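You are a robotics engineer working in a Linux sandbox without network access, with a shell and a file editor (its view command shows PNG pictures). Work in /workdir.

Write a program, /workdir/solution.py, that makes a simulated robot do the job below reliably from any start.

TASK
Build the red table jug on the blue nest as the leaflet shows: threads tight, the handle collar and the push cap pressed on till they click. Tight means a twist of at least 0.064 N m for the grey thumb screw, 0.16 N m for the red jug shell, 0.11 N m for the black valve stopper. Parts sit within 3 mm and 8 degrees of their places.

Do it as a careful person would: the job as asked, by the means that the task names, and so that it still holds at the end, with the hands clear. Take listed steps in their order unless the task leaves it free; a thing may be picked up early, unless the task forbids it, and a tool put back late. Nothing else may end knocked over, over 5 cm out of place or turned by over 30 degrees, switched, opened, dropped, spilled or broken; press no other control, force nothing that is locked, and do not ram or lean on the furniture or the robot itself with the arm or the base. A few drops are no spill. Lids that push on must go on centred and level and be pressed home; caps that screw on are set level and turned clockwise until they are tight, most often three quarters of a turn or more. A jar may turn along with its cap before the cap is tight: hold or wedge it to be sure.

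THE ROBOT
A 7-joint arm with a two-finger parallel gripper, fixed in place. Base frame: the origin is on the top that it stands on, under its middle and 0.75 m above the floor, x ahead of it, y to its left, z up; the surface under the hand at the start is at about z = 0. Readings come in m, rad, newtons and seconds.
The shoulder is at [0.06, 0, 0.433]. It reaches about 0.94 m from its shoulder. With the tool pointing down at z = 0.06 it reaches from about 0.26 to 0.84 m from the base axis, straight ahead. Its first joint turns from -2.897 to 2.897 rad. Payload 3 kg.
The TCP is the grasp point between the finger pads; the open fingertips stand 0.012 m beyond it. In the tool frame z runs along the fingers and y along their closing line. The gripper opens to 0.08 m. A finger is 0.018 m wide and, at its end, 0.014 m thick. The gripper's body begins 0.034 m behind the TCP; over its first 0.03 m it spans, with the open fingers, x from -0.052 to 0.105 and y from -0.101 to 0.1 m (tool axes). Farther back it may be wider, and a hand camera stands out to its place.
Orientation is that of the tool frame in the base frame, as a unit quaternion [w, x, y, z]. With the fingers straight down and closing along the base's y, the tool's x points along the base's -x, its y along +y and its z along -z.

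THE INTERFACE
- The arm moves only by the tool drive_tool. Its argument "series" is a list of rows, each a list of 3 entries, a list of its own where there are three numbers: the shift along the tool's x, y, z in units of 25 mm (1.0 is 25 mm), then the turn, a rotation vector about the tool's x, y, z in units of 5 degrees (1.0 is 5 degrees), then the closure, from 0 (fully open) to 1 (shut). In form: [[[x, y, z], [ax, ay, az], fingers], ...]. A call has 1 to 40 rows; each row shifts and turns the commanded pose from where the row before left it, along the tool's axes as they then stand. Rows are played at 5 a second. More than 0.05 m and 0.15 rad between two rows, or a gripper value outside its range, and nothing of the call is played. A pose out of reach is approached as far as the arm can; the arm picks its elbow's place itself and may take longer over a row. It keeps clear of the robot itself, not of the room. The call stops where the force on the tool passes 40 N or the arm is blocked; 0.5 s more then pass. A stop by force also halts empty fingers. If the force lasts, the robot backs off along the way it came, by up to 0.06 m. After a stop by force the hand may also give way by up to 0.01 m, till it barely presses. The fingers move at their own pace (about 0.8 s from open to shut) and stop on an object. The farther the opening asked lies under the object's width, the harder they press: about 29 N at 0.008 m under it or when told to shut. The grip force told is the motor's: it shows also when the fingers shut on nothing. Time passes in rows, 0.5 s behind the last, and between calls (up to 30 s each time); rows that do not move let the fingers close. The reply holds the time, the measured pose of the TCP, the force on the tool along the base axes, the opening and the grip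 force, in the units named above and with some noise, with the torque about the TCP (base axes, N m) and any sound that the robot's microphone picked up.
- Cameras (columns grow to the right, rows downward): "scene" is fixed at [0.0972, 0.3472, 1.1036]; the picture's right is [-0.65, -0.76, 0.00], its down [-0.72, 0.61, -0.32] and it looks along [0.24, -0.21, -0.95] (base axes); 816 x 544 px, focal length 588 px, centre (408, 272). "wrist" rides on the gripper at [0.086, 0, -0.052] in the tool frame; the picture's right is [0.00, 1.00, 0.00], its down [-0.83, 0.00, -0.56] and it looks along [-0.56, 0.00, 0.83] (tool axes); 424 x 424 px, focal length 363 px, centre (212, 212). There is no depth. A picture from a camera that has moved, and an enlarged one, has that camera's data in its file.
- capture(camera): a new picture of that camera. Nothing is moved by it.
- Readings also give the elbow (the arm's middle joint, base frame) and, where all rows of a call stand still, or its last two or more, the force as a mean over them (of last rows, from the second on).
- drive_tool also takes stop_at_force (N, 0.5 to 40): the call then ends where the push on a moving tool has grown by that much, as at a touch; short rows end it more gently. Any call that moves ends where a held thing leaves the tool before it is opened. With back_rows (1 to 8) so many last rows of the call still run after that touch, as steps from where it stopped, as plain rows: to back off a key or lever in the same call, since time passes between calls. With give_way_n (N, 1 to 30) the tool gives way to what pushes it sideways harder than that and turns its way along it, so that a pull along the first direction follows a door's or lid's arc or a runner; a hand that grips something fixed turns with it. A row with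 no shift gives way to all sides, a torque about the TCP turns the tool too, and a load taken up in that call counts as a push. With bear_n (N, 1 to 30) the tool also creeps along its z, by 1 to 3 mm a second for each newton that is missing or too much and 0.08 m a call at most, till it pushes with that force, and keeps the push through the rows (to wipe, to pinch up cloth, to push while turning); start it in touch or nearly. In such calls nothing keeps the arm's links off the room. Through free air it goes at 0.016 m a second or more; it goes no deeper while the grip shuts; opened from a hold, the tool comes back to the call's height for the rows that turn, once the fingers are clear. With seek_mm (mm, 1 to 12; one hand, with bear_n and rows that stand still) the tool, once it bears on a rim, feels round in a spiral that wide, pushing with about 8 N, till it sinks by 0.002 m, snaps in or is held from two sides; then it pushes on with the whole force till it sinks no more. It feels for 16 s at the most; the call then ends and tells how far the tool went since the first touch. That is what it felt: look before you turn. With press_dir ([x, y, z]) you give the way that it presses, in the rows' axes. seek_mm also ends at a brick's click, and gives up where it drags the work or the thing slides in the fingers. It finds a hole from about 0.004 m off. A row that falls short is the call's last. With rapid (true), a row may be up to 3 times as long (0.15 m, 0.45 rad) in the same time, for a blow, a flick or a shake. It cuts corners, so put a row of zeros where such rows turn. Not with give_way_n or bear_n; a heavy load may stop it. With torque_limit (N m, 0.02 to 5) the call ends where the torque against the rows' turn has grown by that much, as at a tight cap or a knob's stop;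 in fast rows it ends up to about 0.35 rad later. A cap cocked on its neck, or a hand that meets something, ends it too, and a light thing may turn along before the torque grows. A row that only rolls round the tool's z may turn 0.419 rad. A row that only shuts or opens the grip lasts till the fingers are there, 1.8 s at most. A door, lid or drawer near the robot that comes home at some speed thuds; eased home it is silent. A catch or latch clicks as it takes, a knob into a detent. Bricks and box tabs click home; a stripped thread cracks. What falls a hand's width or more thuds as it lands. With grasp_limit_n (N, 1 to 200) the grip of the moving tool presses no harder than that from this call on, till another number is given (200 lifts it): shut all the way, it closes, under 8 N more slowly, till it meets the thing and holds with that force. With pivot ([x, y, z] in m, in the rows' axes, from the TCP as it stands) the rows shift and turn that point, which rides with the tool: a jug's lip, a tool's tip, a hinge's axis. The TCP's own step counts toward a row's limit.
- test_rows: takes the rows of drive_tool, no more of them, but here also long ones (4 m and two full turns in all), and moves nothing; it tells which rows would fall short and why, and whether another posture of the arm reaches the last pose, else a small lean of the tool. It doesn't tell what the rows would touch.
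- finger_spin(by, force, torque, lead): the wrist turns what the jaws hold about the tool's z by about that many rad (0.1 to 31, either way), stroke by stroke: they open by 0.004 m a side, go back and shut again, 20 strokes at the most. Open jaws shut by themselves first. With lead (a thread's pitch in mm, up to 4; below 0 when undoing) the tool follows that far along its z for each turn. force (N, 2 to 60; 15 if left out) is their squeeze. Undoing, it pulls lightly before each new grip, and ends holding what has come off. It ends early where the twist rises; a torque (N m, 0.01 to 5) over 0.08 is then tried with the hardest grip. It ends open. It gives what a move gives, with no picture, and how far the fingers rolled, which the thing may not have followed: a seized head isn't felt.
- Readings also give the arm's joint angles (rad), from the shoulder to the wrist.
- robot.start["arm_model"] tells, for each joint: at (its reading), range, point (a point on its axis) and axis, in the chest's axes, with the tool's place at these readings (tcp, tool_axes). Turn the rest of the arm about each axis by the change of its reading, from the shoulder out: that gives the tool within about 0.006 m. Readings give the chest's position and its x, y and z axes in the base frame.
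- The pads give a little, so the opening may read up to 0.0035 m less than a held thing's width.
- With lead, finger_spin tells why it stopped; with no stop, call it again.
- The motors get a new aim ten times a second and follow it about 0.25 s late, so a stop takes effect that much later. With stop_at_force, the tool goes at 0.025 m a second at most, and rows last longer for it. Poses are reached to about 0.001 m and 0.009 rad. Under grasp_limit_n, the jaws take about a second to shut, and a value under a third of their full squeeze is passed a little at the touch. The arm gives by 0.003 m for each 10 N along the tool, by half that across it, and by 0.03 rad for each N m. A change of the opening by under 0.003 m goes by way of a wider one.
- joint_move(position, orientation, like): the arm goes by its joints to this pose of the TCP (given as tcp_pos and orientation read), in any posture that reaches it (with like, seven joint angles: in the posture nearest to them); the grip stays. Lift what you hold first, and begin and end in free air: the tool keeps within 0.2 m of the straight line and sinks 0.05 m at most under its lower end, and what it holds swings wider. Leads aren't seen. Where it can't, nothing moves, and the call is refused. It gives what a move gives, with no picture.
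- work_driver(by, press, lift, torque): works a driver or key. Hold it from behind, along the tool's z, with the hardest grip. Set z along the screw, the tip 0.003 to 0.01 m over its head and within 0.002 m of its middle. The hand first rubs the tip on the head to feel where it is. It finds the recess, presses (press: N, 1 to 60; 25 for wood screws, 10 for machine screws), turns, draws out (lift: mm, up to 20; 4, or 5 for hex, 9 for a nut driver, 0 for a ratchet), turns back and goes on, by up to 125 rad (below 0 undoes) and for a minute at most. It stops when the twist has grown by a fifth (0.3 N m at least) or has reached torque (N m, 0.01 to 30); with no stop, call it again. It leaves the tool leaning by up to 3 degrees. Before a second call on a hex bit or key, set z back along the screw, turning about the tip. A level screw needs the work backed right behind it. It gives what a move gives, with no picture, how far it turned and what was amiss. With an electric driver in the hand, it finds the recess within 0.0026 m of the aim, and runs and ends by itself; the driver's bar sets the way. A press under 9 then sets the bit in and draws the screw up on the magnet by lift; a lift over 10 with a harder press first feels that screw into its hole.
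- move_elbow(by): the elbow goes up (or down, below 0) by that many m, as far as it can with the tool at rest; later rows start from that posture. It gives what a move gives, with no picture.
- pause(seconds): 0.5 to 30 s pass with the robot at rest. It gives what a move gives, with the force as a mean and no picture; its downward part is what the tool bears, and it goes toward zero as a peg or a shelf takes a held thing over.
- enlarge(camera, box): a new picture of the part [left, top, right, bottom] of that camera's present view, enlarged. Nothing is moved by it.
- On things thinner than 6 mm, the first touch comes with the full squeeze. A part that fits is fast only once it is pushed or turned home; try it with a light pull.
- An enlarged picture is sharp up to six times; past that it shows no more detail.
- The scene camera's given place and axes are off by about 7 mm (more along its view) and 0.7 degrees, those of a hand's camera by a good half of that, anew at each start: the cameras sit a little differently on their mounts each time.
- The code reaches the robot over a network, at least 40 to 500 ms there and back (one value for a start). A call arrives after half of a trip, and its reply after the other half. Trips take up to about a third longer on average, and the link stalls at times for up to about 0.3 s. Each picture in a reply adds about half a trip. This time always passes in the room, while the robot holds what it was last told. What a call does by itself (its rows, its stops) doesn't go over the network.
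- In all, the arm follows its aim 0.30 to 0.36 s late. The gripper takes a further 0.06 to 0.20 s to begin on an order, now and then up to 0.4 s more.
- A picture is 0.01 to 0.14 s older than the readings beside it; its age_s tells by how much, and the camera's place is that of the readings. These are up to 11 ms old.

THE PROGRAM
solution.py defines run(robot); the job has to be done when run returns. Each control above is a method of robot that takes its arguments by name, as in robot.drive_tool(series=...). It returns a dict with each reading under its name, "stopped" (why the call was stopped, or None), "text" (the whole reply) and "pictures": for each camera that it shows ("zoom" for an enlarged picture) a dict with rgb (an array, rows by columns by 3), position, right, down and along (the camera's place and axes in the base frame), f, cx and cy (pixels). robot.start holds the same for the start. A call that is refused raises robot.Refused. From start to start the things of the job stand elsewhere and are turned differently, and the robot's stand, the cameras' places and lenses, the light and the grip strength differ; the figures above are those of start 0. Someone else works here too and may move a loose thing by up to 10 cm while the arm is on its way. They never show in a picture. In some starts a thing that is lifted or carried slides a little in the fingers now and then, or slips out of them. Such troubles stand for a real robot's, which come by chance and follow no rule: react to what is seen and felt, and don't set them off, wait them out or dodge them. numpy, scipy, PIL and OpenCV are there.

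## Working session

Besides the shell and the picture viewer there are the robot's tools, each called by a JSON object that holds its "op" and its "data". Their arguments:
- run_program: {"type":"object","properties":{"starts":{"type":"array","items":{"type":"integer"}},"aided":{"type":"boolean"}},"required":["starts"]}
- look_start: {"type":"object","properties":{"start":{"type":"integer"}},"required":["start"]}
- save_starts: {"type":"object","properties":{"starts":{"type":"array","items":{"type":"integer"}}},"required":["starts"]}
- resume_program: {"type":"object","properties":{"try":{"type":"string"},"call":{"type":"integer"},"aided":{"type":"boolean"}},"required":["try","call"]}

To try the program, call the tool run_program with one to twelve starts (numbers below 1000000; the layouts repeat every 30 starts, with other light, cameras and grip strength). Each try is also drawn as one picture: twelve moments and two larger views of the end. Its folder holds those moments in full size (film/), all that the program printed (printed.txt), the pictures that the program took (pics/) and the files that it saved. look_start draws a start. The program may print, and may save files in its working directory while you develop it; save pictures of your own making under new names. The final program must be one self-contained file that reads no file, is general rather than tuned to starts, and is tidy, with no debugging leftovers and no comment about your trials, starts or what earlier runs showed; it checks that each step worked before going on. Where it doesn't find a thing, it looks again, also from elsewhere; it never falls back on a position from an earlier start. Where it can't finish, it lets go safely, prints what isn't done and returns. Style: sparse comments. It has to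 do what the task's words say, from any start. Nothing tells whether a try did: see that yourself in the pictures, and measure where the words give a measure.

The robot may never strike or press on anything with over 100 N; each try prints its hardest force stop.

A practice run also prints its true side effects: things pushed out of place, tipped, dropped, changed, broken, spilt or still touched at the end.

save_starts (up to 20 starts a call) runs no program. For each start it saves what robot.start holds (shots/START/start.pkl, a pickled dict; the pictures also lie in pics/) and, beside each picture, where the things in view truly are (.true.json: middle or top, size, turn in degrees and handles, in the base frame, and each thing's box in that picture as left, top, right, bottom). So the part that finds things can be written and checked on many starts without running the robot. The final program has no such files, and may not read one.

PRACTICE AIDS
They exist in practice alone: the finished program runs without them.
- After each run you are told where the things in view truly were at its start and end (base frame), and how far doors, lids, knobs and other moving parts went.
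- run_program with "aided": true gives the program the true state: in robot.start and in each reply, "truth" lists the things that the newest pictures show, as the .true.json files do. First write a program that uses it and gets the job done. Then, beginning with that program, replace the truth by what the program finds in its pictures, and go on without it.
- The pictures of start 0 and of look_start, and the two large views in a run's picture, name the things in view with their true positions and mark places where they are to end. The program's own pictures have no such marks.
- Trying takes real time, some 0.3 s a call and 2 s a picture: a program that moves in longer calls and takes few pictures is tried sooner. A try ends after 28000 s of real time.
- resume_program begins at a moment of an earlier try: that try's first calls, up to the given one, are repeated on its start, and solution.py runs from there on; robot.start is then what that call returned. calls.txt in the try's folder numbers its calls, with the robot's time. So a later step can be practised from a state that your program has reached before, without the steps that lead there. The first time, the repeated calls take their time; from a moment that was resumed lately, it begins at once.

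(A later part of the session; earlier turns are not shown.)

{"op": "run_program", "data": {"starts": [120,125,127,128,130,137,138,143,146,148,149], "aided": true}}

```text
start 120: the program ran to its end; ended at 1407 s after 977 calls; force stops 0; side effects: none; picture: runs/027_start120/film.png
truly, at the start (base frame, m): black jug foot middle [0.35, 0.304, 0.013], turned -129.0 degrees; wide glass liner middle [0.629, 0.079, 0.056], turned 28.0 degrees; white neck gasket middle [0.543, -0.019, 0.006], turned -49.0 degrees; gold trim ring middle [0.274, -0.005, 0.005], turned -158.0 degrees; steel tea strainer middle [0.41, -0.316, 0.023], turned -58.0 degrees; yellow valve pin middle [0.466, 0.007, 0.015], turned 8.0 degrees; red jug shell middle [0.834, 0.141, 0.072], turned 133.0 degrees; black handle collar middle [0.362, -0.246, 0.063], turned 45.0 degrees; black valve stopper middle [0.258, -0.122, 0.014], turned -137.0 degrees; red push cap middle [0.331, -0.147, 0.009], turned 20.0 degrees; jug leaflet middle [0.667, -0.138, 0.133], turned -135.0 degrees; red buffer middle [0.145, -0.308, 0.011], turned -135.0 degrees
truly, at the end (base frame, m): black jug foot middle [0.442, 0.081, 0.025], turned -138.0 degrees; gold trim ring middle [0.441, 0.081, 0.154], turned -128.0 degrees; red jug shell middle [0.442, 0.081, 0.1], turned 22.0 degrees; black handle collar middle [0.455, 0.094, 0.139], turned -136.0 degrees; black valve stopper middle [0.442, 0.081, 0.196], turned -70.0 degrees; red push cap middle [0.442, 0.081, 0.215], turned 50.0 degrees; jug leaflet middle [0.667, -0.138, 0.133], turned -135.0 degrees
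The jug is built.
sim 1407 real 2033 cpu 131 mem 250 ['620:SLID jug shell [ 0.1  -0.06  4.69] 0.40', '970:SLID handle collar [-1.23 -0.2   0.16] -3.03', '1080:SLID handle collar [-2.78  0.16  6.97] 2.09', '1378:SLID push cap [-0.79  0.18  2.58] 0.36']

start 125: the program ran to its end; ended at 1435 s after 927 calls; force stops 0; side effects: none; picture: runs/027_start125/film.png
truly, at the start (base frame, m): black jug foot middle [0.397, 0.248, 0.013], turned -24.0 degrees; brown rubber cushion middle [0.48, -0.071, 0.01], turned 133.0 degrees; wide glass liner middle [0.468, 0.051, 0.056], turned 83.0 degrees; white neck gasket middle [0.303, 0.163, 0.006], turned 104.0 degrees; gold trim ring middle [0.189, 0.113, 0.005], turned 3.0 degrees; steel tea strainer middle [0.129, -0.166, 0.023], turned 166.0 degrees; yellow valve pin middle [0.412, -0.11, 0.015], turned 93.0 degrees; grey thumb screw middle [0.448, 0.165, 0.013], turned 33.0 degrees; red jug shell middle [0.742, 0.134, 0.072], turned -117.0 degrees; black handle collar middle [0.311, -0.348, 0.028], turned -171.0 degrees; black valve stopper middle [0.222, -0.128, 0.014], turned 174.0 degrees; red push cap middle [0.356, -0.086, 0.009], turned 145.0 degrees
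truly, at the end (base frame, m): black jug foot middle [0.336, 0.046, 0.025], turned 43.0 degrees; gold trim ring middle [0.336, 0.045, 0.154], turned -85.0 degrees; yellow valve pin middle [0.412, -0.11, 0.015], turned 93.0 degrees; red jug shell middle [0.336, 0.046, 0.1], turned -18.0 degrees; black handle collar middle [0.349, 0.058, 0.139], turned -136.0 degrees; black valve stopper middle [0.336, 0.046, 0.199], turned -126.0 degrees; red push cap middle [0.356, -0.086, 0.009], turned 145.0 degrees; black ejector plate middle [-0.12, -0.375, 0.006], turned -135.0 degrees; red buffer middle [-0.014, -0.29, 0.011], turned -135.0 degrees; blue retainer plate middle [-0.057, -0.438, 0.005], turned -135.0 degrees; red buffer middle [0.039, -0.343, 0.011], turned -135.0 degrees; silver core plate middle [0.032, -0.484, 0.008], turned -135.0 degrees
Stopped, as the valve stopper wasn't found. Not fitted: valve stopper, valve pin, push cap.
sim 1435 real 1731 cpu 195 mem 249 ['658:SLID neck gasket [ 0.45  0.03 -0.01] -2.38', '1056:SLID handle collar [ 0.98  0.16 -0.86] 2.61', '1159:SLID valve stopper [-2.45  0.1   6.41] -6.28', "1165:Gone the valve stopper isn't in the fingers"]

start 127: the program ran to its end; ended at 1651 s after 984 calls; force stops 0; side effects: none; picture: runs/027_start127/film.png
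truly, at the start (base frame, m): black jug foot middle [0.343, 0.48, 0.013], turned 169.0 degrees; brown rubber cushion middle [0.434, 0.627, 0.01], turned 161.0 degrees; wide glass liner middle [0.055, 0.296, 0.056], turned 54.0 degrees; white neck gasket middle [0.44, 0.404, 0.006], turned 96.0 degrees; gold trim ring middle [0.288, 0.09, 0.005], turned -70.0 degrees; steel tea strainer middle [0.363, 0.382, 0.023], turned -173.0 degrees; yellow valve pin middle [0.295, 0.014, 0.015], turned -163.0 degrees; grey thumb screw middle [0.122, 0.442, 0.013], turned -109.0 degrees; red jug shell middle [0.35, 0.736, 0.072], turned 90.0 degrees; black handle collar middle [0.32, 0.261, 0.037], turned 22.0 degrees; black valve stopper middle [0.473, -0.044, 0.014], turned 27.0 degrees; red push cap middle [0.183, 0.016, 0.009], turned -70.0 degrees
truly, at the end (base frame, m): black jug foot middle [0.255, 0.32, 0.025], turned 178.0 degrees; gold trim ring middle [0.256, 0.32, 0.154], turned -41.0 degrees; red jug shell middle [0.255, 0.32, 0.1], turned -113.0 degrees; black handle collar middle [0.255, 0.338, 0.139], turned -89.0 degrees; black valve stopper middle [0.255, 0.32, 0.196], turned -146.0 degrees; red push cap middle [0.255, 0.32, 0.215], turned -7.0 degrees; jug leaflet middle [0.589, 0.34, 0.133], turned -90.0 degrees
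The jug is built.
sim 1651 real 2044 cpu 169 mem 252 ['514:Trouble stopped on the way: stopped in row 2: th', '791:SLID jug shell [-0.51  0.83  4.57] 0.18', '1090:Trouble stopped on the way: stopped in row 2: th', '1231:SLID handle collar [ 0.82 -0.09  1.25] 0.29']

start 128: the program ran to its end; ended at 1473 s after 928 calls; force stops 0; side effects: none; picture: runs/027_start128/film.png
truly, at the start (base frame, m): black jug foot middle [-0.01, 0.554, 0.013], turned -155.0 degrees; brown rubber cushion middle [0.1, 0.52, 0.01], turned -98.0 degrees; wide glass liner middle [0.395, 0.753, 0.056], turned -176.0 degrees; white neck gasket middle [0.215, 0.241, 0.006], turned -67.0 degrees; gold trim ring middle [0.039, 0.331, 0.005], turned -92.0 degrees; steel tea strainer middle [0.318, 0.384, 0.023], turned -39.0 degrees; yellow valve pin middle [0.333, 0.481, 0.015], turned 105.0 degrees; grey thumb screw middle [0.244, 0.473, 0.013], turned 167.0 degrees; red jug shell middle [0.273, 0.652, 0.072], turned -103.0 degrees; black handle collar middle [0.392, -0.005, 0.03], turned -41.0 degrees; black valve stopper middle [0.18, 0.162, 0.014], turned -157.0 degrees; red push cap middle [0.177, 0.475, 0.009], turned 170.0 degrees
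truly, at the end (base frame, m): black jug foot middle [0.155, 0.37, 0.025], turned 177.0 degrees; gold trim ring middle [0.155, 0.37, 0.154], turned -93.0 degrees; red jug shell middle [0.155, 0.37, 0.1], turned -156.0 degrees; black handle collar middle [0.155, 0.388, 0.139], turned -92.0 degrees; black valve stopper middle [0.155, 0.37, 0.196], turned -85.0 degrees; red push cap middle [0.155, 0.37, 0.215], turned 170.0 degrees; jug leaflet middle [0.482, 0.392, 0.133], turned -89.0 degrees
The jug is built.
sim 1473 real 2023 cpu 143 mem 249 ['512:Gone the neck gasket has moved', '1035:SLID handle collar [ 1.98  0.02 -4.31] -5.38', '1201:SLID valve stopper [-3.21  0.09  2.54] -6.86', '1207:SLID valve stopper [-2.37  0.07 -0.34] -1.74']

start 130: the program ran to its end; ended at 1221 s after 748 calls; force stops 0; side effects: none; picture: runs/027_start130/film.png
truly, at the start (base frame, m): black jug foot middle [0.582, 0.284, 0.013], turned 150.0 degrees; brown rubber cushion middle [0.715, 0.303, 0.01], turned -144.0 degrees; wide glass liner middle [0.565, 0.029, 0.056], turned -50.0 degrees; white neck gasket middle [0.331, 0.124, 0.006], turned -46.0 degrees; gold trim ring middle [0.444, -0.314, 0.005], turned 108.0 degrees; steel tea strainer middle [0.527, 0.179, 0.023], turned -95.0 degrees; yellow valve pin middle [0.231, 0.133, 0.015], turned -6.0 degrees; grey thumb screw middle [0.446, 0.198, 0.013], turned 138.0 degrees; red jug shell middle [0.663, 0.138, 0.072], turned 42.0 degrees; black handle collar middle [0.349, -0.37, 0.026], turned -69.0 degrees; black valve stopper middle [0.509, -0.11, 0.014], turned 135.0 degrees; red push cap middle [0.413, -0.077, 0.009], turned 10.0 degrees; jug leaflet middle [0.681, -0.146, 0.133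], turned -138.0 degrees
truly, at the end (base frame, m): black jug foot middle [0.407, 0.046, 0.025], turned 132.0 degrees; gold trim ring middle [0.406, 0.046, 0.154], turned 167.0 degrees; steel tea strainer middle [0.407, 0.047, 0.158], turned -135.0 degrees; yellow valve pin middle [0.231, 0.133, 0.015], turned -6.0 degrees; red jug shell middle [0.407, 0.046, 0.1], turned -162.0 degrees; black handle collar middle [0.398, 0.061, 0.145], turned -71.0 degrees; red push cap middle [0.413, -0.077, 0.009], turned 10.0 degrees; jug leaflet middle [0.681, -0.146, 0.133], turned -138.0 degrees
Stopped, as the handle collar wasn't found. Not fitted: handle collar, valve stopper, valve pin, push cap.
sim 1221 real 1611 cpu 249 mem 251 ["876:Gone the handle collar isn't on the jug"]

start 137: the program ran to its end; ended at 1895 s after 1028 calls; force stops 0; side effects: none; picture: runs/027_start137/film.png
truly, at the start (base frame, m): black jug foot middle [0.644, 0.258, 0.013], turned 132.0 degrees; brown rubber cushion middle [0.589, 0.423, 0.01], turned -40.0 degrees; wide glass liner middle [0.852, 0.348, 0.056], turned -78.0 degrees; white neck gasket middle [0.372, 0.399, 0.006], turned -90.0 degrees; gold trim ring middle [0.491, -0.163, 0.005], turned -34.0 degrees; steel tea strainer middle [0.449, 0.079, 0.023], turned -161.0 degrees; yellow valve pin middle [0.544, -0.202, 0.015], turned -6.0 degrees; grey thumb screw middle [0.719, 0.327, 0.013], turned -28.0 degrees; red jug shell middle [0.578, 0.129, 0.072], turned 76.0 degrees; black handle collar middle [0.397, -0.14, 0.063], turned 45.0 degrees; black valve stopper middle [0.302, 0.064, 0.014], turned 166.0 degrees; red push cap middle [0.335, 0.174, 0.009], turned -113.0 degrees
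truly, at the end (base frame, m): black jug foot middle [0.477, 0.187, 0.025], turned 42.0 degrees; gold trim ring middle [0.478, 0.187, 0.154], turned -35.0 degrees; steel tea strainer middle [0.476, 0.188, 0.158], turned -159.0 degrees; yellow valve pin middle [0.544, -0.202, 0.015], turned -6.0 degrees; red jug shell middle [0.477, 0.187, 0.1], turned -36.0 degrees; black handle collar middle [0.474, 0.202, 0.142], turned -67.0 degrees; black valve stopper middle [0.302, 0.064, 0.014], turned 166.0 degrees; red push cap middle [0.335, 0.174, 0.009], turned -113.0 degrees; jug leaflet middle [0.724, -0.021, 0.133], turned -137.0 degrees; red buffer middle [0.18, -0.202, 0.011], turned -135.0 degrees
Stopped, as the handle collar wasn't found. Not fitted: handle collar, valve stopper, valve pin, push cap.
sim 1895 real 2161 cpu 378 mem 256 ['987:REFUSED joint_move it found no way there; nothin', '987:NoWay it found no way there; nothing moved', '988:REFUSED joint_move it found no way there; nothin', '988:again it found no way there; nothing moved', '1189:SLID trim ring [-1.25  0.03  2.64] 1.25', '1259:SLID tea strainer [0.15 0.04 4.23] 0.38']

start 138: the program ran to its end; ended at 1467 s after 822 calls; force stops 0; side effects: none; picture: runs/027_start138/film.png
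truly, at the start (base frame, m): black jug foot middle [0.448, 0.444, 0.013], turned 11.0 degrees; brown rubber cushion middle [0.632, 0.359, 0.01], turned 111.0 degrees; wide glass liner middle [0.592, 0.236, 0.056], turned 122.0 degrees; white neck gasket middle [0.333, 0.306, 0.006], turned -6.0 degrees; gold trim ring middle [0.268, 0.094, 0.005], turned -70.0 degrees; steel tea strainer middle [0.254, 0.242, 0.023], turned -105.0 degrees; yellow valve pin middle [0.46, 0.136, 0.015], turned -105.0 degrees; grey thumb screw middle [0.629, 0.504, 0.013], turned -142.0 degrees; red jug shell middle [0.788, 0.316, 0.072], turned -138.0 degrees; black handle collar middle [0.389, -0.202, 0.025], turned 72.0 degrees; black valve stopper middle [0.291, -0.072, 0.014], turned -29.0 degrees; red push cap middle [0.342, 0.03, 0.009], turned -79.0 degrees; jug leaflet middle [0.652, -0.026, 0.133], turned -134.0 degrees
truly, at the end (base frame, m): black jug foot middle [0.407, 0.187, 0.025], turned -48.0 degrees; gold trim ring middle [0.407, 0.187, 0.154], turned -69.0 degrees; red jug shell middle [0.407, 0.187, 0.1], turned 51.0 degrees; black handle collar middle [0.419, 0.2, 0.139], turned -135.0 degrees; black valve stopper middle [0.407, 0.187, 0.196], turned 42.0 degrees; red push cap middle [0.407, 0.187, 0.215], turned -50.0 degrees; jug leaflet middle [0.652, -0.026, 0.133], turned -134.0 degrees
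The jug is built.
sim 1467 real 1864 cpu 202 mem 253 ['560:SLID valve stopper [0.38 0.24 1.08] 0.07']

start 143: the program ran to its end; ended at 1357 s after 959 calls; force stops 0; side effects: none; picture: runs/027_start143/film.png
truly, at the start (base frame, m): black jug foot middle [0.556, 0.313, 0.013], turned 138.0 degrees; brown rubber cushion middle [0.698, 0.227, 0.01], turned -51.0 degrees; wide glass liner middle [0.617, 0.176, 0.056], turned -157.0 degrees; white neck gasket middle [0.331, 0.329, 0.006], turned -107.0 degrees; gold trim ring middle [0.327, -0.003, 0.005], turned -139.0 degrees; steel tea strainer middle [0.491, 0.051, 0.023], turned -80.0 degrees; yellow valve pin middle [0.401, 0.024, 0.015], turned 87.0 degrees; grey thumb screw middle [0.624, 0.38, 0.013], turned 80.0 degrees; red jug shell middle [0.76, 0.36, 0.072], turned -96.0 degrees; black handle collar middle [0.332, 0.192, 0.032], turned -157.0 degrees; black valve stopper middle [0.214, -0.005, 0.014], turned -47.0 degrees; red push cap middle [0.289, 0.059, 0.009], turned -118.0 degrees
truly, at the end (base frame, m): black jug foot middle [0.407, 0.187, 0.025], turned 132.0 degrees; gold trim ring middle [0.407, 0.187, 0.154], turned -109.0 degrees; red jug shell middle [0.407, 0.187, 0.1], turned -103.0 degrees; black handle collar middle [0.419, 0.2, 0.139], turned -134.0 degrees; black valve stopper middle [0.407, 0.187, 0.196], turned -70.0 degrees; red push cap middle [0.407, 0.187, 0.215], turned -119.0 degrees; jug leaflet middle [0.651, -0.037, 0.133], turned -136.0 degrees
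The jug is built.
sim 1357 real 1884 cpu 200 mem 254 ['537:Gone the jug shell has moved', '898:SLID handle collar [ 3.6   0.18 -0.92] -0.44', "923:Gone the handle collar isn't on the jug", '1328:SLID push cap [-0.09  0.02 -1.64] 0.77']

start 146: the program ran to its end; ended at 1758 s after 949 calls; force stops 1, the hardest at 40 N; side effects: none; picture: runs/027_start146/film.png
truly, at the start (base frame, m): black jug foot middle [0.588, -0.155, 0.013], turned -91.0 degrees; brown rubber cushion middle [0.752, -0.45, 0.01], turned -17.0 degrees; wide glass liner middle [0.523, -0.345, 0.056], turned -52.0 degrees; white neck gasket middle [0.259, -0.225, 0.006], turned -8.0 degrees; gold trim ring middle [0.256, -0.309, 0.005], turned 16.0 degrees; steel tea strainer middle [0.401, -0.409, 0.023], turned -146.0 degrees; yellow valve pin middle [0.323, -0.142, 0.015], turned -170.0 degrees; grey thumb screw middle [0.61, -0.28, 0.013], turned 105.0 degrees; red jug shell middle [0.646, -0.386, 0.072], turned -179.0 degrees; black handle collar middle [0.345, -0.37, 0.058], turned 72.0 degrees; black valve stopper middle [0.378, -0.126, 0.014], turned 162.0 degrees; red push cap middle [0.124, -0.309, 0.009], turned -156.0 degrees
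truly, at the end (base frame, m): black jug foot middle [0.37, -0.255, 0.025], turned -92.0 degrees; gold trim ring middle [0.37, -0.255, 0.154], turned 16.0 degrees; red jug shell middle [0.37, -0.255, 0.1], turned 128.0 degrees; black handle collar middle [0.388, -0.255, 0.139], turned -179.0 degrees; black valve stopper middle [0.37, -0.255, 0.196], turned 141.0 degrees; red push cap middle [0.37, -0.255, 0.215], turned -95.0 degrees; jug leaflet middle [0.405, -0.581, 0.133], turned -177.0 degrees
The jug is built.
sim 1758 real 2036 cpu 168 mem 252 ['351:Gone the thumb screw has moved', '1608:SLID valve pin [-2.36  0.07  1.45] 1.15']

start 148: the program ran to its end; ended at 1332 s after 852 calls; force stops 0; side effects: none; picture: runs/027_start148/film.png
truly, at the start (base frame, m): black jug foot middle [0.381, 0.328, 0.013], turned 114.0 degrees; brown rubber cushion middle [0.551, 0.402, 0.01], turned 97.0 degrees; wide glass liner middle [0.553, 0.219, 0.056], turned 163.0 degrees; white neck gasket middle [0.448, -0.037, 0.006], turned 114.0 degrees; gold trim ring middle [0.185, 0.082, 0.005], turned -2.0 degrees; yellow valve pin middle [0.544, 0.062, 0.015], turned 11.0 degrees; grey thumb screw middle [0.727, 0.313, 0.013], turned -27.0 degrees; red jug shell middle [0.75, 0.142, 0.072], turned 133.0 degrees; black handle collar middle [0.301, -0.145, 0.015], turned 9.0 degrees; black valve stopper middle [0.448, 0.116, 0.014], turned -26.0 degrees; red push cap middle [0.357, -0.012, 0.009], turned -140.0 degrees
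truly, at the end (base frame, m): gold trim ring middle [0.335, 0.117, 0.154], turned -1.0 degrees; red jug shell middle [0.336, 0.117, 0.1], turned -68.0 degrees; black handle collar middle [0.348, 0.13, 0.139], turned -133.0 degrees; black valve stopper middle [0.336, 0.117, 0.196], turned 18.0 degrees; red push cap middle [0.336, 0.117, 0.215], turned -49.0 degrees; jug leaflet middle [0.586, -0.105, 0.133], turned -135.0 degrees
The jug is built.
sim 1332 real 1742 cpu 189 mem 253 ['1078:SLID valve stopper [ 3.46 -0.13  6.44] 7.50', '1085:SLID valve stopper [-0.64  0.01  1.72] -2.93']

start 149: the program ran to its end; ended at 1288 s after 855 calls; force stops 0; side effects: none; picture: runs/027_start149/film.png
truly, at the start (base frame, m): black jug foot middle [0.477, 0.421, 0.013], turned 56.0 degrees; brown rubber cushion middle [0.38, 0.348, 0.01], turned 104.0 degrees; wide glass liner middle [0.686, 0.568, 0.056], turned 108.0 degrees; white neck gasket middle [0.534, 0.119, 0.006], turned 121.0 degrees; gold trim ring middle [0.339, 0.036, 0.005], turned -13.0 degrees; steel tea strainer middle [0.432, 0.098, 0.023], turned -111.0 degrees; yellow valve pin middle [0.611, 0.242, 0.015], turned -47.0 degrees; grey thumb screw middle [0.579, 0.504, 0.013], turned -132.0 degrees; red jug shell middle [0.851, 0.327, 0.072], turned -123.0 degrees; black handle collar middle [0.362, -0.105, 0.063], turned 45.0 degrees; black valve stopper middle [0.306, 0.209, 0.014], turned 137.0 degrees; red push cap middle [0.538, -0.188, 0.009], turned 111.0 degrees; jug leaflet middle [0.684, 0.029, 0.133], turned -133.0 degrees
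truly, at the end (base frame, m): black jug foot middle [0.442, 0.223, 0.025], turned 43.0 degrees; gold trim ring middle [0.442, 0.223, 0.154], turned 18.0 degrees; red jug shell middle [0.442, 0.223, 0.1], turned -86.0 degrees; black handle collar middle [0.454, 0.236, 0.139], turned -133.0 degrees; black valve stopper middle [0.442, 0.223, 0.196], turned 177.0 degrees; red push cap middle [0.442, 0.223, 0.215], turned -99.0 degrees; jug leaflet middle [0.684, 0.029, 0.133], turned -133.0 degrees
The jug is built.
sim 1288 real 1724 cpu 130 mem 250 ['607:SLID jug shell [-0.84  0.42  0.74] 1.94', '921:SLID handle collar [-0.09 -0.13  0.07] -3.29']
```

```bash
cd /workdir; ls; wc -l src/*.py; cat dev/lg.sh
```

```text
dev
pics
runs
shots
solution.py
src
start0
view
   257 src/a_core.py
   208 src/b_shapes.py
   199 src/c_vision.py
    82 src/d_parts.py
   225 src/e_plan.py
   131 src/f_eyes.py
   136 src/g_find.py
   282 src/h_survey.py
   185 src/i_grasp.py
   189 src/j_hands.py
   380 src/k_build.py
  2274 total
#!/bin/bash
# lg.sh RUN from to [true]
grep -v -e ' aim out of' -e ' aim no free' -e ' stop stopped in row .*\(as was asked\|amount asked\)' runs/$1/log.txt | { [ -n "$4" ] && cat || grep -v ' true '; } | awk -v a=${2:-0} -v b=${3:-99999} '$1>=a && $1<=b' | sed -e 's/  */ /g' -e 's/\[ /[/g' -e 's/; the commanded pose.*one//' | cut -c1-${W:-150}
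```

```bash
cd /workdir; cat src/k_build.py
```

```text
# ---------------------------------------------------------------- building

def nudges(step, turns=()):
    """Small steps round a place, the nearest first."""
    yield Pose()
    for ring in (1, 2):
        yield from (Pose(R=yawed(ring * angle)) for angle in turns)
        yield from (Pose(ring * step * spoke(k * TAU / (6 * ring))) for k in np.arange(6 * ring) * 5 % (6 * ring))


def socket_heading(views, pose):
    """The foot's pose, turned so that the square over its socket lies on the edges seen."""
    body, square = (Shape(solid) for solid in FOOT.shape.solids)

    def support(place):
        traces = [Trace(view, square, place, MM, screens=[(body, place)]) for view in views]
        return sum(trace.support(np.zeros(len(trace.points)), 0.4 * MM) for trace in traces) / max(sum(len(t.points) for t in traces), 1)

    finds = [Find(support(place), place) for place in turned(pose, 240)[:60]]
    log('socket', np.degrees(heading(best(finds).pose.R[:, 0])) % 90, best(finds).score, np.median([f.score for f in finds]))  #D
    return best(finds).pose


class Builder:
    def __init__(self, robot):
        self.arm, self.room = Arm(robot), Room()
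        self.mover = Mover(self.arm, self.room)
        self.eyes = Eyes(self.mover)
        self.survey, self.hands = Survey(self.eyes), Hands(self.eyes)
        self.planner = self.hands.planner
        self.built, self.last_seen, self.shifted = [], {}, set()
        self.moving = None

    def build(self):
        self.survey.look_round()
        log('DUMP', 'room')  #D
        for part in STEPS:
            log('=====', part.name)  #D
            self.install(part)
            self.built.append(part)
        self.mover.rise(0.36)

    def install(self, part):
        self.planner.shunned, self.planner.fineness = [], 1
        self.arm.sounds.clear()
        self.shifted.clear()
        for _ in range(16):
            try:
                if self.advance(part):
                    return
            except Lost:
                raise
            except (Trouble, self.arm.robot.Refused) as trouble:
                log('TROUBLE', type(trouble).__name__, trouble)  #D
                self.recover(trouble)
        raise Trouble(f"the {part.name} couldn't be fitted")

    def advance(self, part):
        """Takes the next step toward having the part in the jug; tells whether it is in."""
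        room = self.room
        for other in self.loose():
            if other not in room.things and (other in self.last_seen or other is COLLAR or other is part):
                self.moving = None
                self.survey.relocate(other, self.last_seen.pop(other, None))
        if self.placed(part) or (part in CLICKS and self.arm.latched):
            return self.fasten(part)
        blocker = self.obstructing(part) or (self.hemmed_in() if part is LINER else None)
        if blocker is not None:
            self.shifted.add(blocker)
            self.move(blocker, self.parkings(blocker))
        elif not self.move(part, self.stations(part)):
            self.make_room(part)
        return False

    def recover(self, trouble):
        hands, part = self.hands, self.moving
        self.planner.shunned.append(hands.last_try)
        self.arm.rest()
        if hands.holding:
            try:
                return self.put_aside()
            except Trouble as again:
                log('TROUBLE again', again)  #D
                self.arm.rest()
        if hands.holding:
            hands.lower(0.0, 3 * MM)
        if hands.part is not None:
            self.last_seen[part] = hands.carried.p
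        elif isinstance(trouble, Gone) and part in self.room.things:
            self.last_seen[part] = self.room.things.pop(part)[1] @ part.shape.core
        hands.let_go()
        self.arm.rest(1.5)

    # -- where parts belong

    def loose(self):
        return [part for part in STEPS if part not in self.built]

    def top(self, part):
        return self.room.pose(part) @ (UP * part.top)

    def seat(self, part):
        nest = self.survey.nest
        centre = nest.p if STEPS[part] is None else self.top(STEPS[part])
        # Tightening the stopper takes up the foot's play and turns the collar clockwise by about this much.
        return Pose([*centre[:2], part.seat], nest.R @ yawed(0.02 * (part is COLLAR)))

    def errors(self, part):
        """How far the part lies beside its seat, above it, and askew."""
        pose, seat = self.room.pose(part), self.seat(part)
        middle = UP * min(part.top, 0.05)
        return (np.linalg.norm((pose @ middle - seat @ middle)[:2]), (pose @ middle - seat @ middle)[2],
                pose.gap(seat)[1] if part is COLLAR else pose.tilt)

    def placed(self, part):
        beside, above, askew = self.errors(part)
        return beside < 3 * MM and -5 * MM < above < PROUD.get(part, 0) + 2.2 * MM and askew < 0.09

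    def inspect(self, part):
        """Measures a part on the jug from two sides."""
        pose, side = self.room.pose(part), heading(-self.arm.pose.R[:, 0]) - heading(self.survey.nest.p)
        top, side = pose @ (UP * part.top), np.clip(wrap(side - 0.8) + 0.8, -1.6, 3.2)
        size, views = 0.2 if part is COLLAR else max(0.08, 3 * part.width / 2, 0.12 * (part is FOOT)), []
        for yaw in heading(top) + np.array([side, side + (1.8 if side < 0.8 else -1.8)]):
            if self.eyes.aim(top, 0.19 if part is COLLAR else 0.15, yaw, 0.1, skip=[part for part in STEPS if self.room.in_jug(part)]):
                views.append(self.eyes.shoot(top, size))
        screens, finds, guesses = self.room.near(top, part), [], [pose]
        if part is COLLAR and views:
            search = Search(views, part, pose @ part.shape.core, 0.03)
            guesses.append(best(search.match(guess, 0, np.arange(8) * 2 * MM) for guess in turned(self.seat(part), 90)).pose)
        for guess, (shift, tilt, cost) in itertools.product(guesses, ((3 * MM, 0.04, 0), (7 * MM, 0.3, 0.06))):
            play = [shift, shift, shift, tilt, tilt, 0.08 * (part in (FOOT, COLLAR))]
            found, score = refit(views, part.shape, guess, play, Pose(guess @ (UP * part.top)), screens) if views else (pose, 0.0)
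            finds.append(Find(score - cost, found))
        self.room.put(part, best(finds).pose)
        log('inspect', part.name, best(finds).pose.p / MM, 'top', best(finds).pose @ (UP * part.top) / MM, np.array(self.errors(part)) * [1000, 1000, 57.3], [f.score for f in finds])  #D
        if best(finds).score < 0.33:
            raise Gone(f"the {part.name} isn't on the jug")

    # -- moving parts

    def move(self, part, stations):
        """Takes the part to the first of the stations that a hold can be found for; tells whether there was one."""
        self.moving = part
        if part is FOOT and self.room.pose(part).tilt < 0.2:
            self.square_foot()
        for put, targets, steepest in stations:
            hold = self.planner.plan(part, self.room.pose(part), targets, steepest) if targets else None
            if hold is not None:
                log('move', part.name, put.__name__, 'slant', slant_of(self.room.pose(part).R @ hold.tool.R), slant_of(targets[0].R @ hold.tool.R), 'spot', hold.spot / MM, hold.gap / MM, hold.sweep / MM)  #D
                self.hands.pick(part, hold)
                put(part, targets)
                return True
        return False

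    def square_foot(self):
        pose = self.room.pose(FOOT)
        views = self.eyes.orbit(pose.p + 0.01 * UP, 0.21, (-0.8, 0.7, 2.2), 0.12, (FOOT, "clutter"))
        pose, score = refit(views, Shape(FOOT.shape.solids[0]), pose, self.survey.STANDING, screens=self.room.near(pose.p, FOOT)) if views else (pose, 0)
        log('foot', pose.p / MM, score)  #D
        if score < 0.3:
            raise Gone("the foot has moved")
        self.room.put(FOOT, socket_heading(views, pose))

    def stations(self, part):
        """Where to take the part next: the way to set it down, the poses that will do, and the hand's greatest slant there."""
        seat, tilt = self.seat(part), self.room.pose(part).tilt
        if part is COLLAR:
            yield self.insert, [seat], 0.5
            yield from self.parkings(part)
        elif tilt < 0.5:
            yield self.insert, turned(seat, 4 if part is FOOT else 12), 0.95
        else:
            yield from self.parkings(part)

    def parkings(self, part):
        """Stations on the free mat: upright if the part can stand, else on its side. The collar can hang on the jug."""
        if part is COLLAR and STRAINER in self.built:
            yield self.rest_on_neck, turned(self.seat(part).raised(PROUD[part]), 24), 1.75
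        spots, shape = self.free_spots(part), part.shape
        rests = [axes for axes in shape.rests if abs(axes[2, 2]) < 0.5]
        if shape.round:
            rests = [np.eye(3)] + [axes @ yawed(roll) for axes in rests or [turn([0, np.pi / 2, 0])] for roll in np.arange(6) * TAU / 6]
        else:
            rests.sort(key=lambda axes: -axes[2] @ self.room.pose(part).R[2] if part in self.room.things else 0)
        for axes in rests:
            yield self.park, [shape.resting(pose.R @ axes, spot) for spot in spots for pose in turned(Pose(), 8)], 1.15

    def free_spots(self, part):
        survey, span = self.survey, part.shape.span
        here = (self.room.pose(part) if part in self.room.things else self.hands.carried).p
        spots = survey.places()[30:-30:6, 30:-30:6].reshape(-1, 3)
        room = self.room.distance(spots + 0.01 * UP, (part,), 0.2) - span
        costs = (np.linalg.norm(spots - here, axis=1) + 3 * np.abs(np.linalg.norm(spots, axis=1) - 0.52)
                 + 12 * np.maximum(0.07 - room, 0) + 8 * np.maximum(0.2 + span - np.linalg.norm(spots - survey.nest.p, axis=1), 0))
        chosen = []
        for i in np.argsort(costs):
            if room[i] > 0.015 and len(chosen) < 3 and all(np.linalg.norm(spots[i] - other) > 0.08 for other in chosen):
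                chosen.append(spots[i])
        return chosen

    def obstructing(self, part):
        """A loose part that lies over this one, or where it is to go."""
        places = [self.seat(part).raised(height) for height in (0, 0.01, 0.02, 0.04)]
        if part is not COLLAR:
            places += [self.room.pose(part).raised(height) for height in (0.006, 0.012, 0.024, 0.04)]
        points = spread(places, part.shape.skin)
        for other in self.loose():
            if other is not part and other in self.room.things and other not in self.shifted:
                if other.shape.distance(self.room.pose(other).inverse() @ points).min() < (6 if other is COLLAR else 0.5) * MM:
                    return other
        return None

    def hemmed_in(self):
        """A part that the hand will hardly get at, once the jug has grown beside it."""
        room, present = self.room, self.room.things
        room.things = dict(present)
        try:
            for part in self.loose():
                if part in present and part not in self.shifted and np.linalg.norm(room.pose(part).p - self.survey.nest.p) < 0.3:
                    picks = self.planner.picks(part, room.pose(part), room.pose(part), 1.15, lambda hold: True)
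                    if next(picks, [np.inf])[0] > (2.6 if part is COLLAR else 1.9):
                        return part
                room.things[part] = part.shape, self.seat(part)
            return None
        finally:
            room.things = present

    def make_room(self, part, possible=None):
        """Moves aside whatever keeps the hand from the part or from the jug."""
        things = self.room.things
        ends = (self.room.pose(part).p, self.survey.nest.p)
        gaps = {other: min(np.linalg.norm((things[other][1] @ other.shape.middle - end)[:2]) for end in ends) - other.shape.span
                for other in self.loose() if other is not part and other in things}
        near = sorted((other for other in gaps if gaps[other] < 0.13), key=gaps.get)
        if possible is None:
            def possible():
                return any(self.planner.plan(part, self.room.pose(part), targets, steepest) for _, targets, steepest in self.stations(part))
        for other in [*near, "tall", "clutter"]:
            if other in things:
                entry = things.pop(other)
                helps = possible()
                log('make room', getattr(other, 'name', other), helps)  #D
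                if helps and other not in gaps:
                    return
                things[other] = entry
                if helps and self.move(other, self.parkings(other)):
                    return
        if self.planner.fineness == 1:
            self.planner.fineness = 2
            return
        for other in [part] * (not self.room.in_jug(part)) + near:
            if other not in self.shifted:
                self.shifted.add(other)
                if self.move(other, self.parkings(other)):
                    return
        if self.room.in_jug(part) or "doubted" in self.shifted:
            raise Lost(f"the {part.name} can't be got at")
        self.shifted.add("doubted")
        self.moving = part
        raise Gone(f"the {part.name} may lie otherwise")

    def put_aside(self):
        hands, part = self.hands, self.hands.part
        if self.room.distance(hands.carried @ part.shape.skin).min() < 10 * MM:
            self.mover.slide(self.arm.pose.raised(min(part.entry, 0.03)), step=0.012)
        for put, targets, _ in self.parkings(part):
            if targets and slant_of(targets[0].R @ hands.hold.tool.R) < 1.75 and self.planner.landing(part, hands.hold, targets, 26 * MM)[1]:
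                return put(part, targets)
        raise NoWay(f"no room to set the {part.name} down")

    def park(self, part, targets):
        hands = self.hands
        target = hands.bring(targets, 10 * MM)
        hands.lower(target.p[2] - 6 * MM, force=3)
        hands.release()
        pose = self.room.pose(part)
        if pose.tilt > 0.2:
            self.arm.rest(1.5)
            views = self.survey.close_views(part, pose)
            search = Search(views, part, pose @ part.shape.core, 0.015)
            find = confirm(views, part, search.climb(search.match(pose, 0.012), 0.1), self.survey.ASKEW, self.room)
            if not self.survey.accept(part, find):
                raise Gone(f"the {part.name} has rolled away")

    def rest_on_neck(self, part, targets):
        """Leaves the collar loose on the jug's neck, from where it can be taken from above."""
        hands = self.hands
        target, height = hands.bring(targets, part.entry + 4 * MM), part.entry + 4 * MM
        for nudge in nudges(1.2 * MM):
            hands.hover(target @ nudge, height)
            hands.lower(part.seat + 4 * MM, 0.8 * MM, 2.5)
            height = hands.carried.p[2] - part.seat + 2 * MM
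            log('neck', nudge.p / MM, (hands.carried.p - target.p) / MM, self.arm.force)  #D
            if height < 14.3 * MM:
                break
        hands.release()
        self.inspect(part)

    def insert(self, part, targets):
        hands = self.hands
        target = hands.bring(targets, part.entry + 4 * MM)
        if part is SHELL:
            # Its neck has to pass the gasket before its rim meets the foot.
            self.grope(part, Pose([*self.top(GASKET)[:2], part.seat + 13 * MM], target.R), 11 * MM, 1.5 * MM)
        self.grope(part, target, min(part.entry + 4 * MM, 40 * MM), PROUD.get(part, 0) * (part not in CLICKS) + 2.5 * MM)
        hands.release()
        self.inspect(part)

    def grope(self, part, target, start, slack):
        """Lowers the part to within the slack of the target, feeling round for the way in where it lands too high."""
        hands, touches = self.hands, []
        if hands.carried.p[2] > target.p[2] + start + 2 * MM:
            hands.lower(target.p[2] + start, 4 * MM)
        height = hands.carried.p[2] - target.p[2]
        for nudge in [*nudges(0.9 * MM, (0.07, -0.07) * (part is FOOT)), None]:
            if height < slack or (part in CLICKS and self.arm.latched):
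                return
            if self.arm.force[2] > 1.5 or touches:
                height += 3 * MM
                self.mover.slide(self.arm.pose.raised(3 * MM), step=0.004)
            if len(touches) % 3 == 1:
                hands.review()
            if nudge is None:
                nudge, height = min(touches, key=lambda touch: touch[0])[1], max(touch[0] for touch in touches) + 2 * MM
            hands.hover(target @ nudge, height)
            height = self.sink(part, target.p[2], slack)
            touches.append((height, nudge))
            log('touch', nudge.p / MM, height / MM, hands.carried.p / MM, self.arm.force)  #D
        if height > slack + 4.5 * MM:
            raise Trouble(f"the {part.name} doesn't go in")

    def sink(self, part, level, slack):
        """One try at lowering the part; returns how far above the level it stays."""
        hands = self.hands
        for _ in range(3):
            hands.lower(level - 3 * MM)
            hands.bear(6 if part in CLICKS else 4)
            if hands.carried.p[2] < level + slack or self.arm.force[2] > 2.5:
                break
        for force in (10, 16):
            if part in CLICKS and not self.arm.latched and hands.carried.p[2] < level + 0.55 * part.entry:
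                hands.bear(force)
        hands.feel()
        return hands.carried.p[2] - level

    def fasten(self, part):
        """Screws a placed part down or presses it home, and tells whether it then sits on its seat."""
        self.moving = part
        if part in THREADS:
            stroke = self.planner.stroke(part)
            if stroke is None:
                self.make_room(part, lambda: self.planner.stroke(part))
                return False
            log('arc', stroke.angle, np.pi - stroke.tool.tilt)  #D
            self.hands.screw(part, stroke)
            self.room.put(part, self.room.pose(part).raised(part.seat - self.room.pose(part).p[2]))
            self.inspect(part)
            if "pop" in self.arm.sounds and not self.arm.latched:
                self.hands.press(part)
        elif part in CLICKS and not self.arm.latched:
            self.hands.press(part)
            self.inspect(part)
            if not self.arm.latched:
                raise Trouble(f"the {part.name} doesn't click")
        beside, above, askew = self.errors(part)
        return part in CLICKS or (beside < 3 * MM and above < 2.2 * MM and askew < 0.1)


def run(robot):
    builder = Builder(robot)
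    try:
        builder.build()
        print("The jug is built.")
    except (Trouble, robot.Refused, ValueError, IndexError, KeyError, cv2.error) as trouble:
        if not isinstance(trouble, (Trouble, robot.Refused)): raise  #D
        print(f"Stopped, as {trouble}. Not fitted: {', '.join(part.name for part in builder.loose())}.")
        with contextlib.suppress(Trouble, robot.Refused):
            builder.hands.let_go()
            builder.mover.rise(0.3)
```

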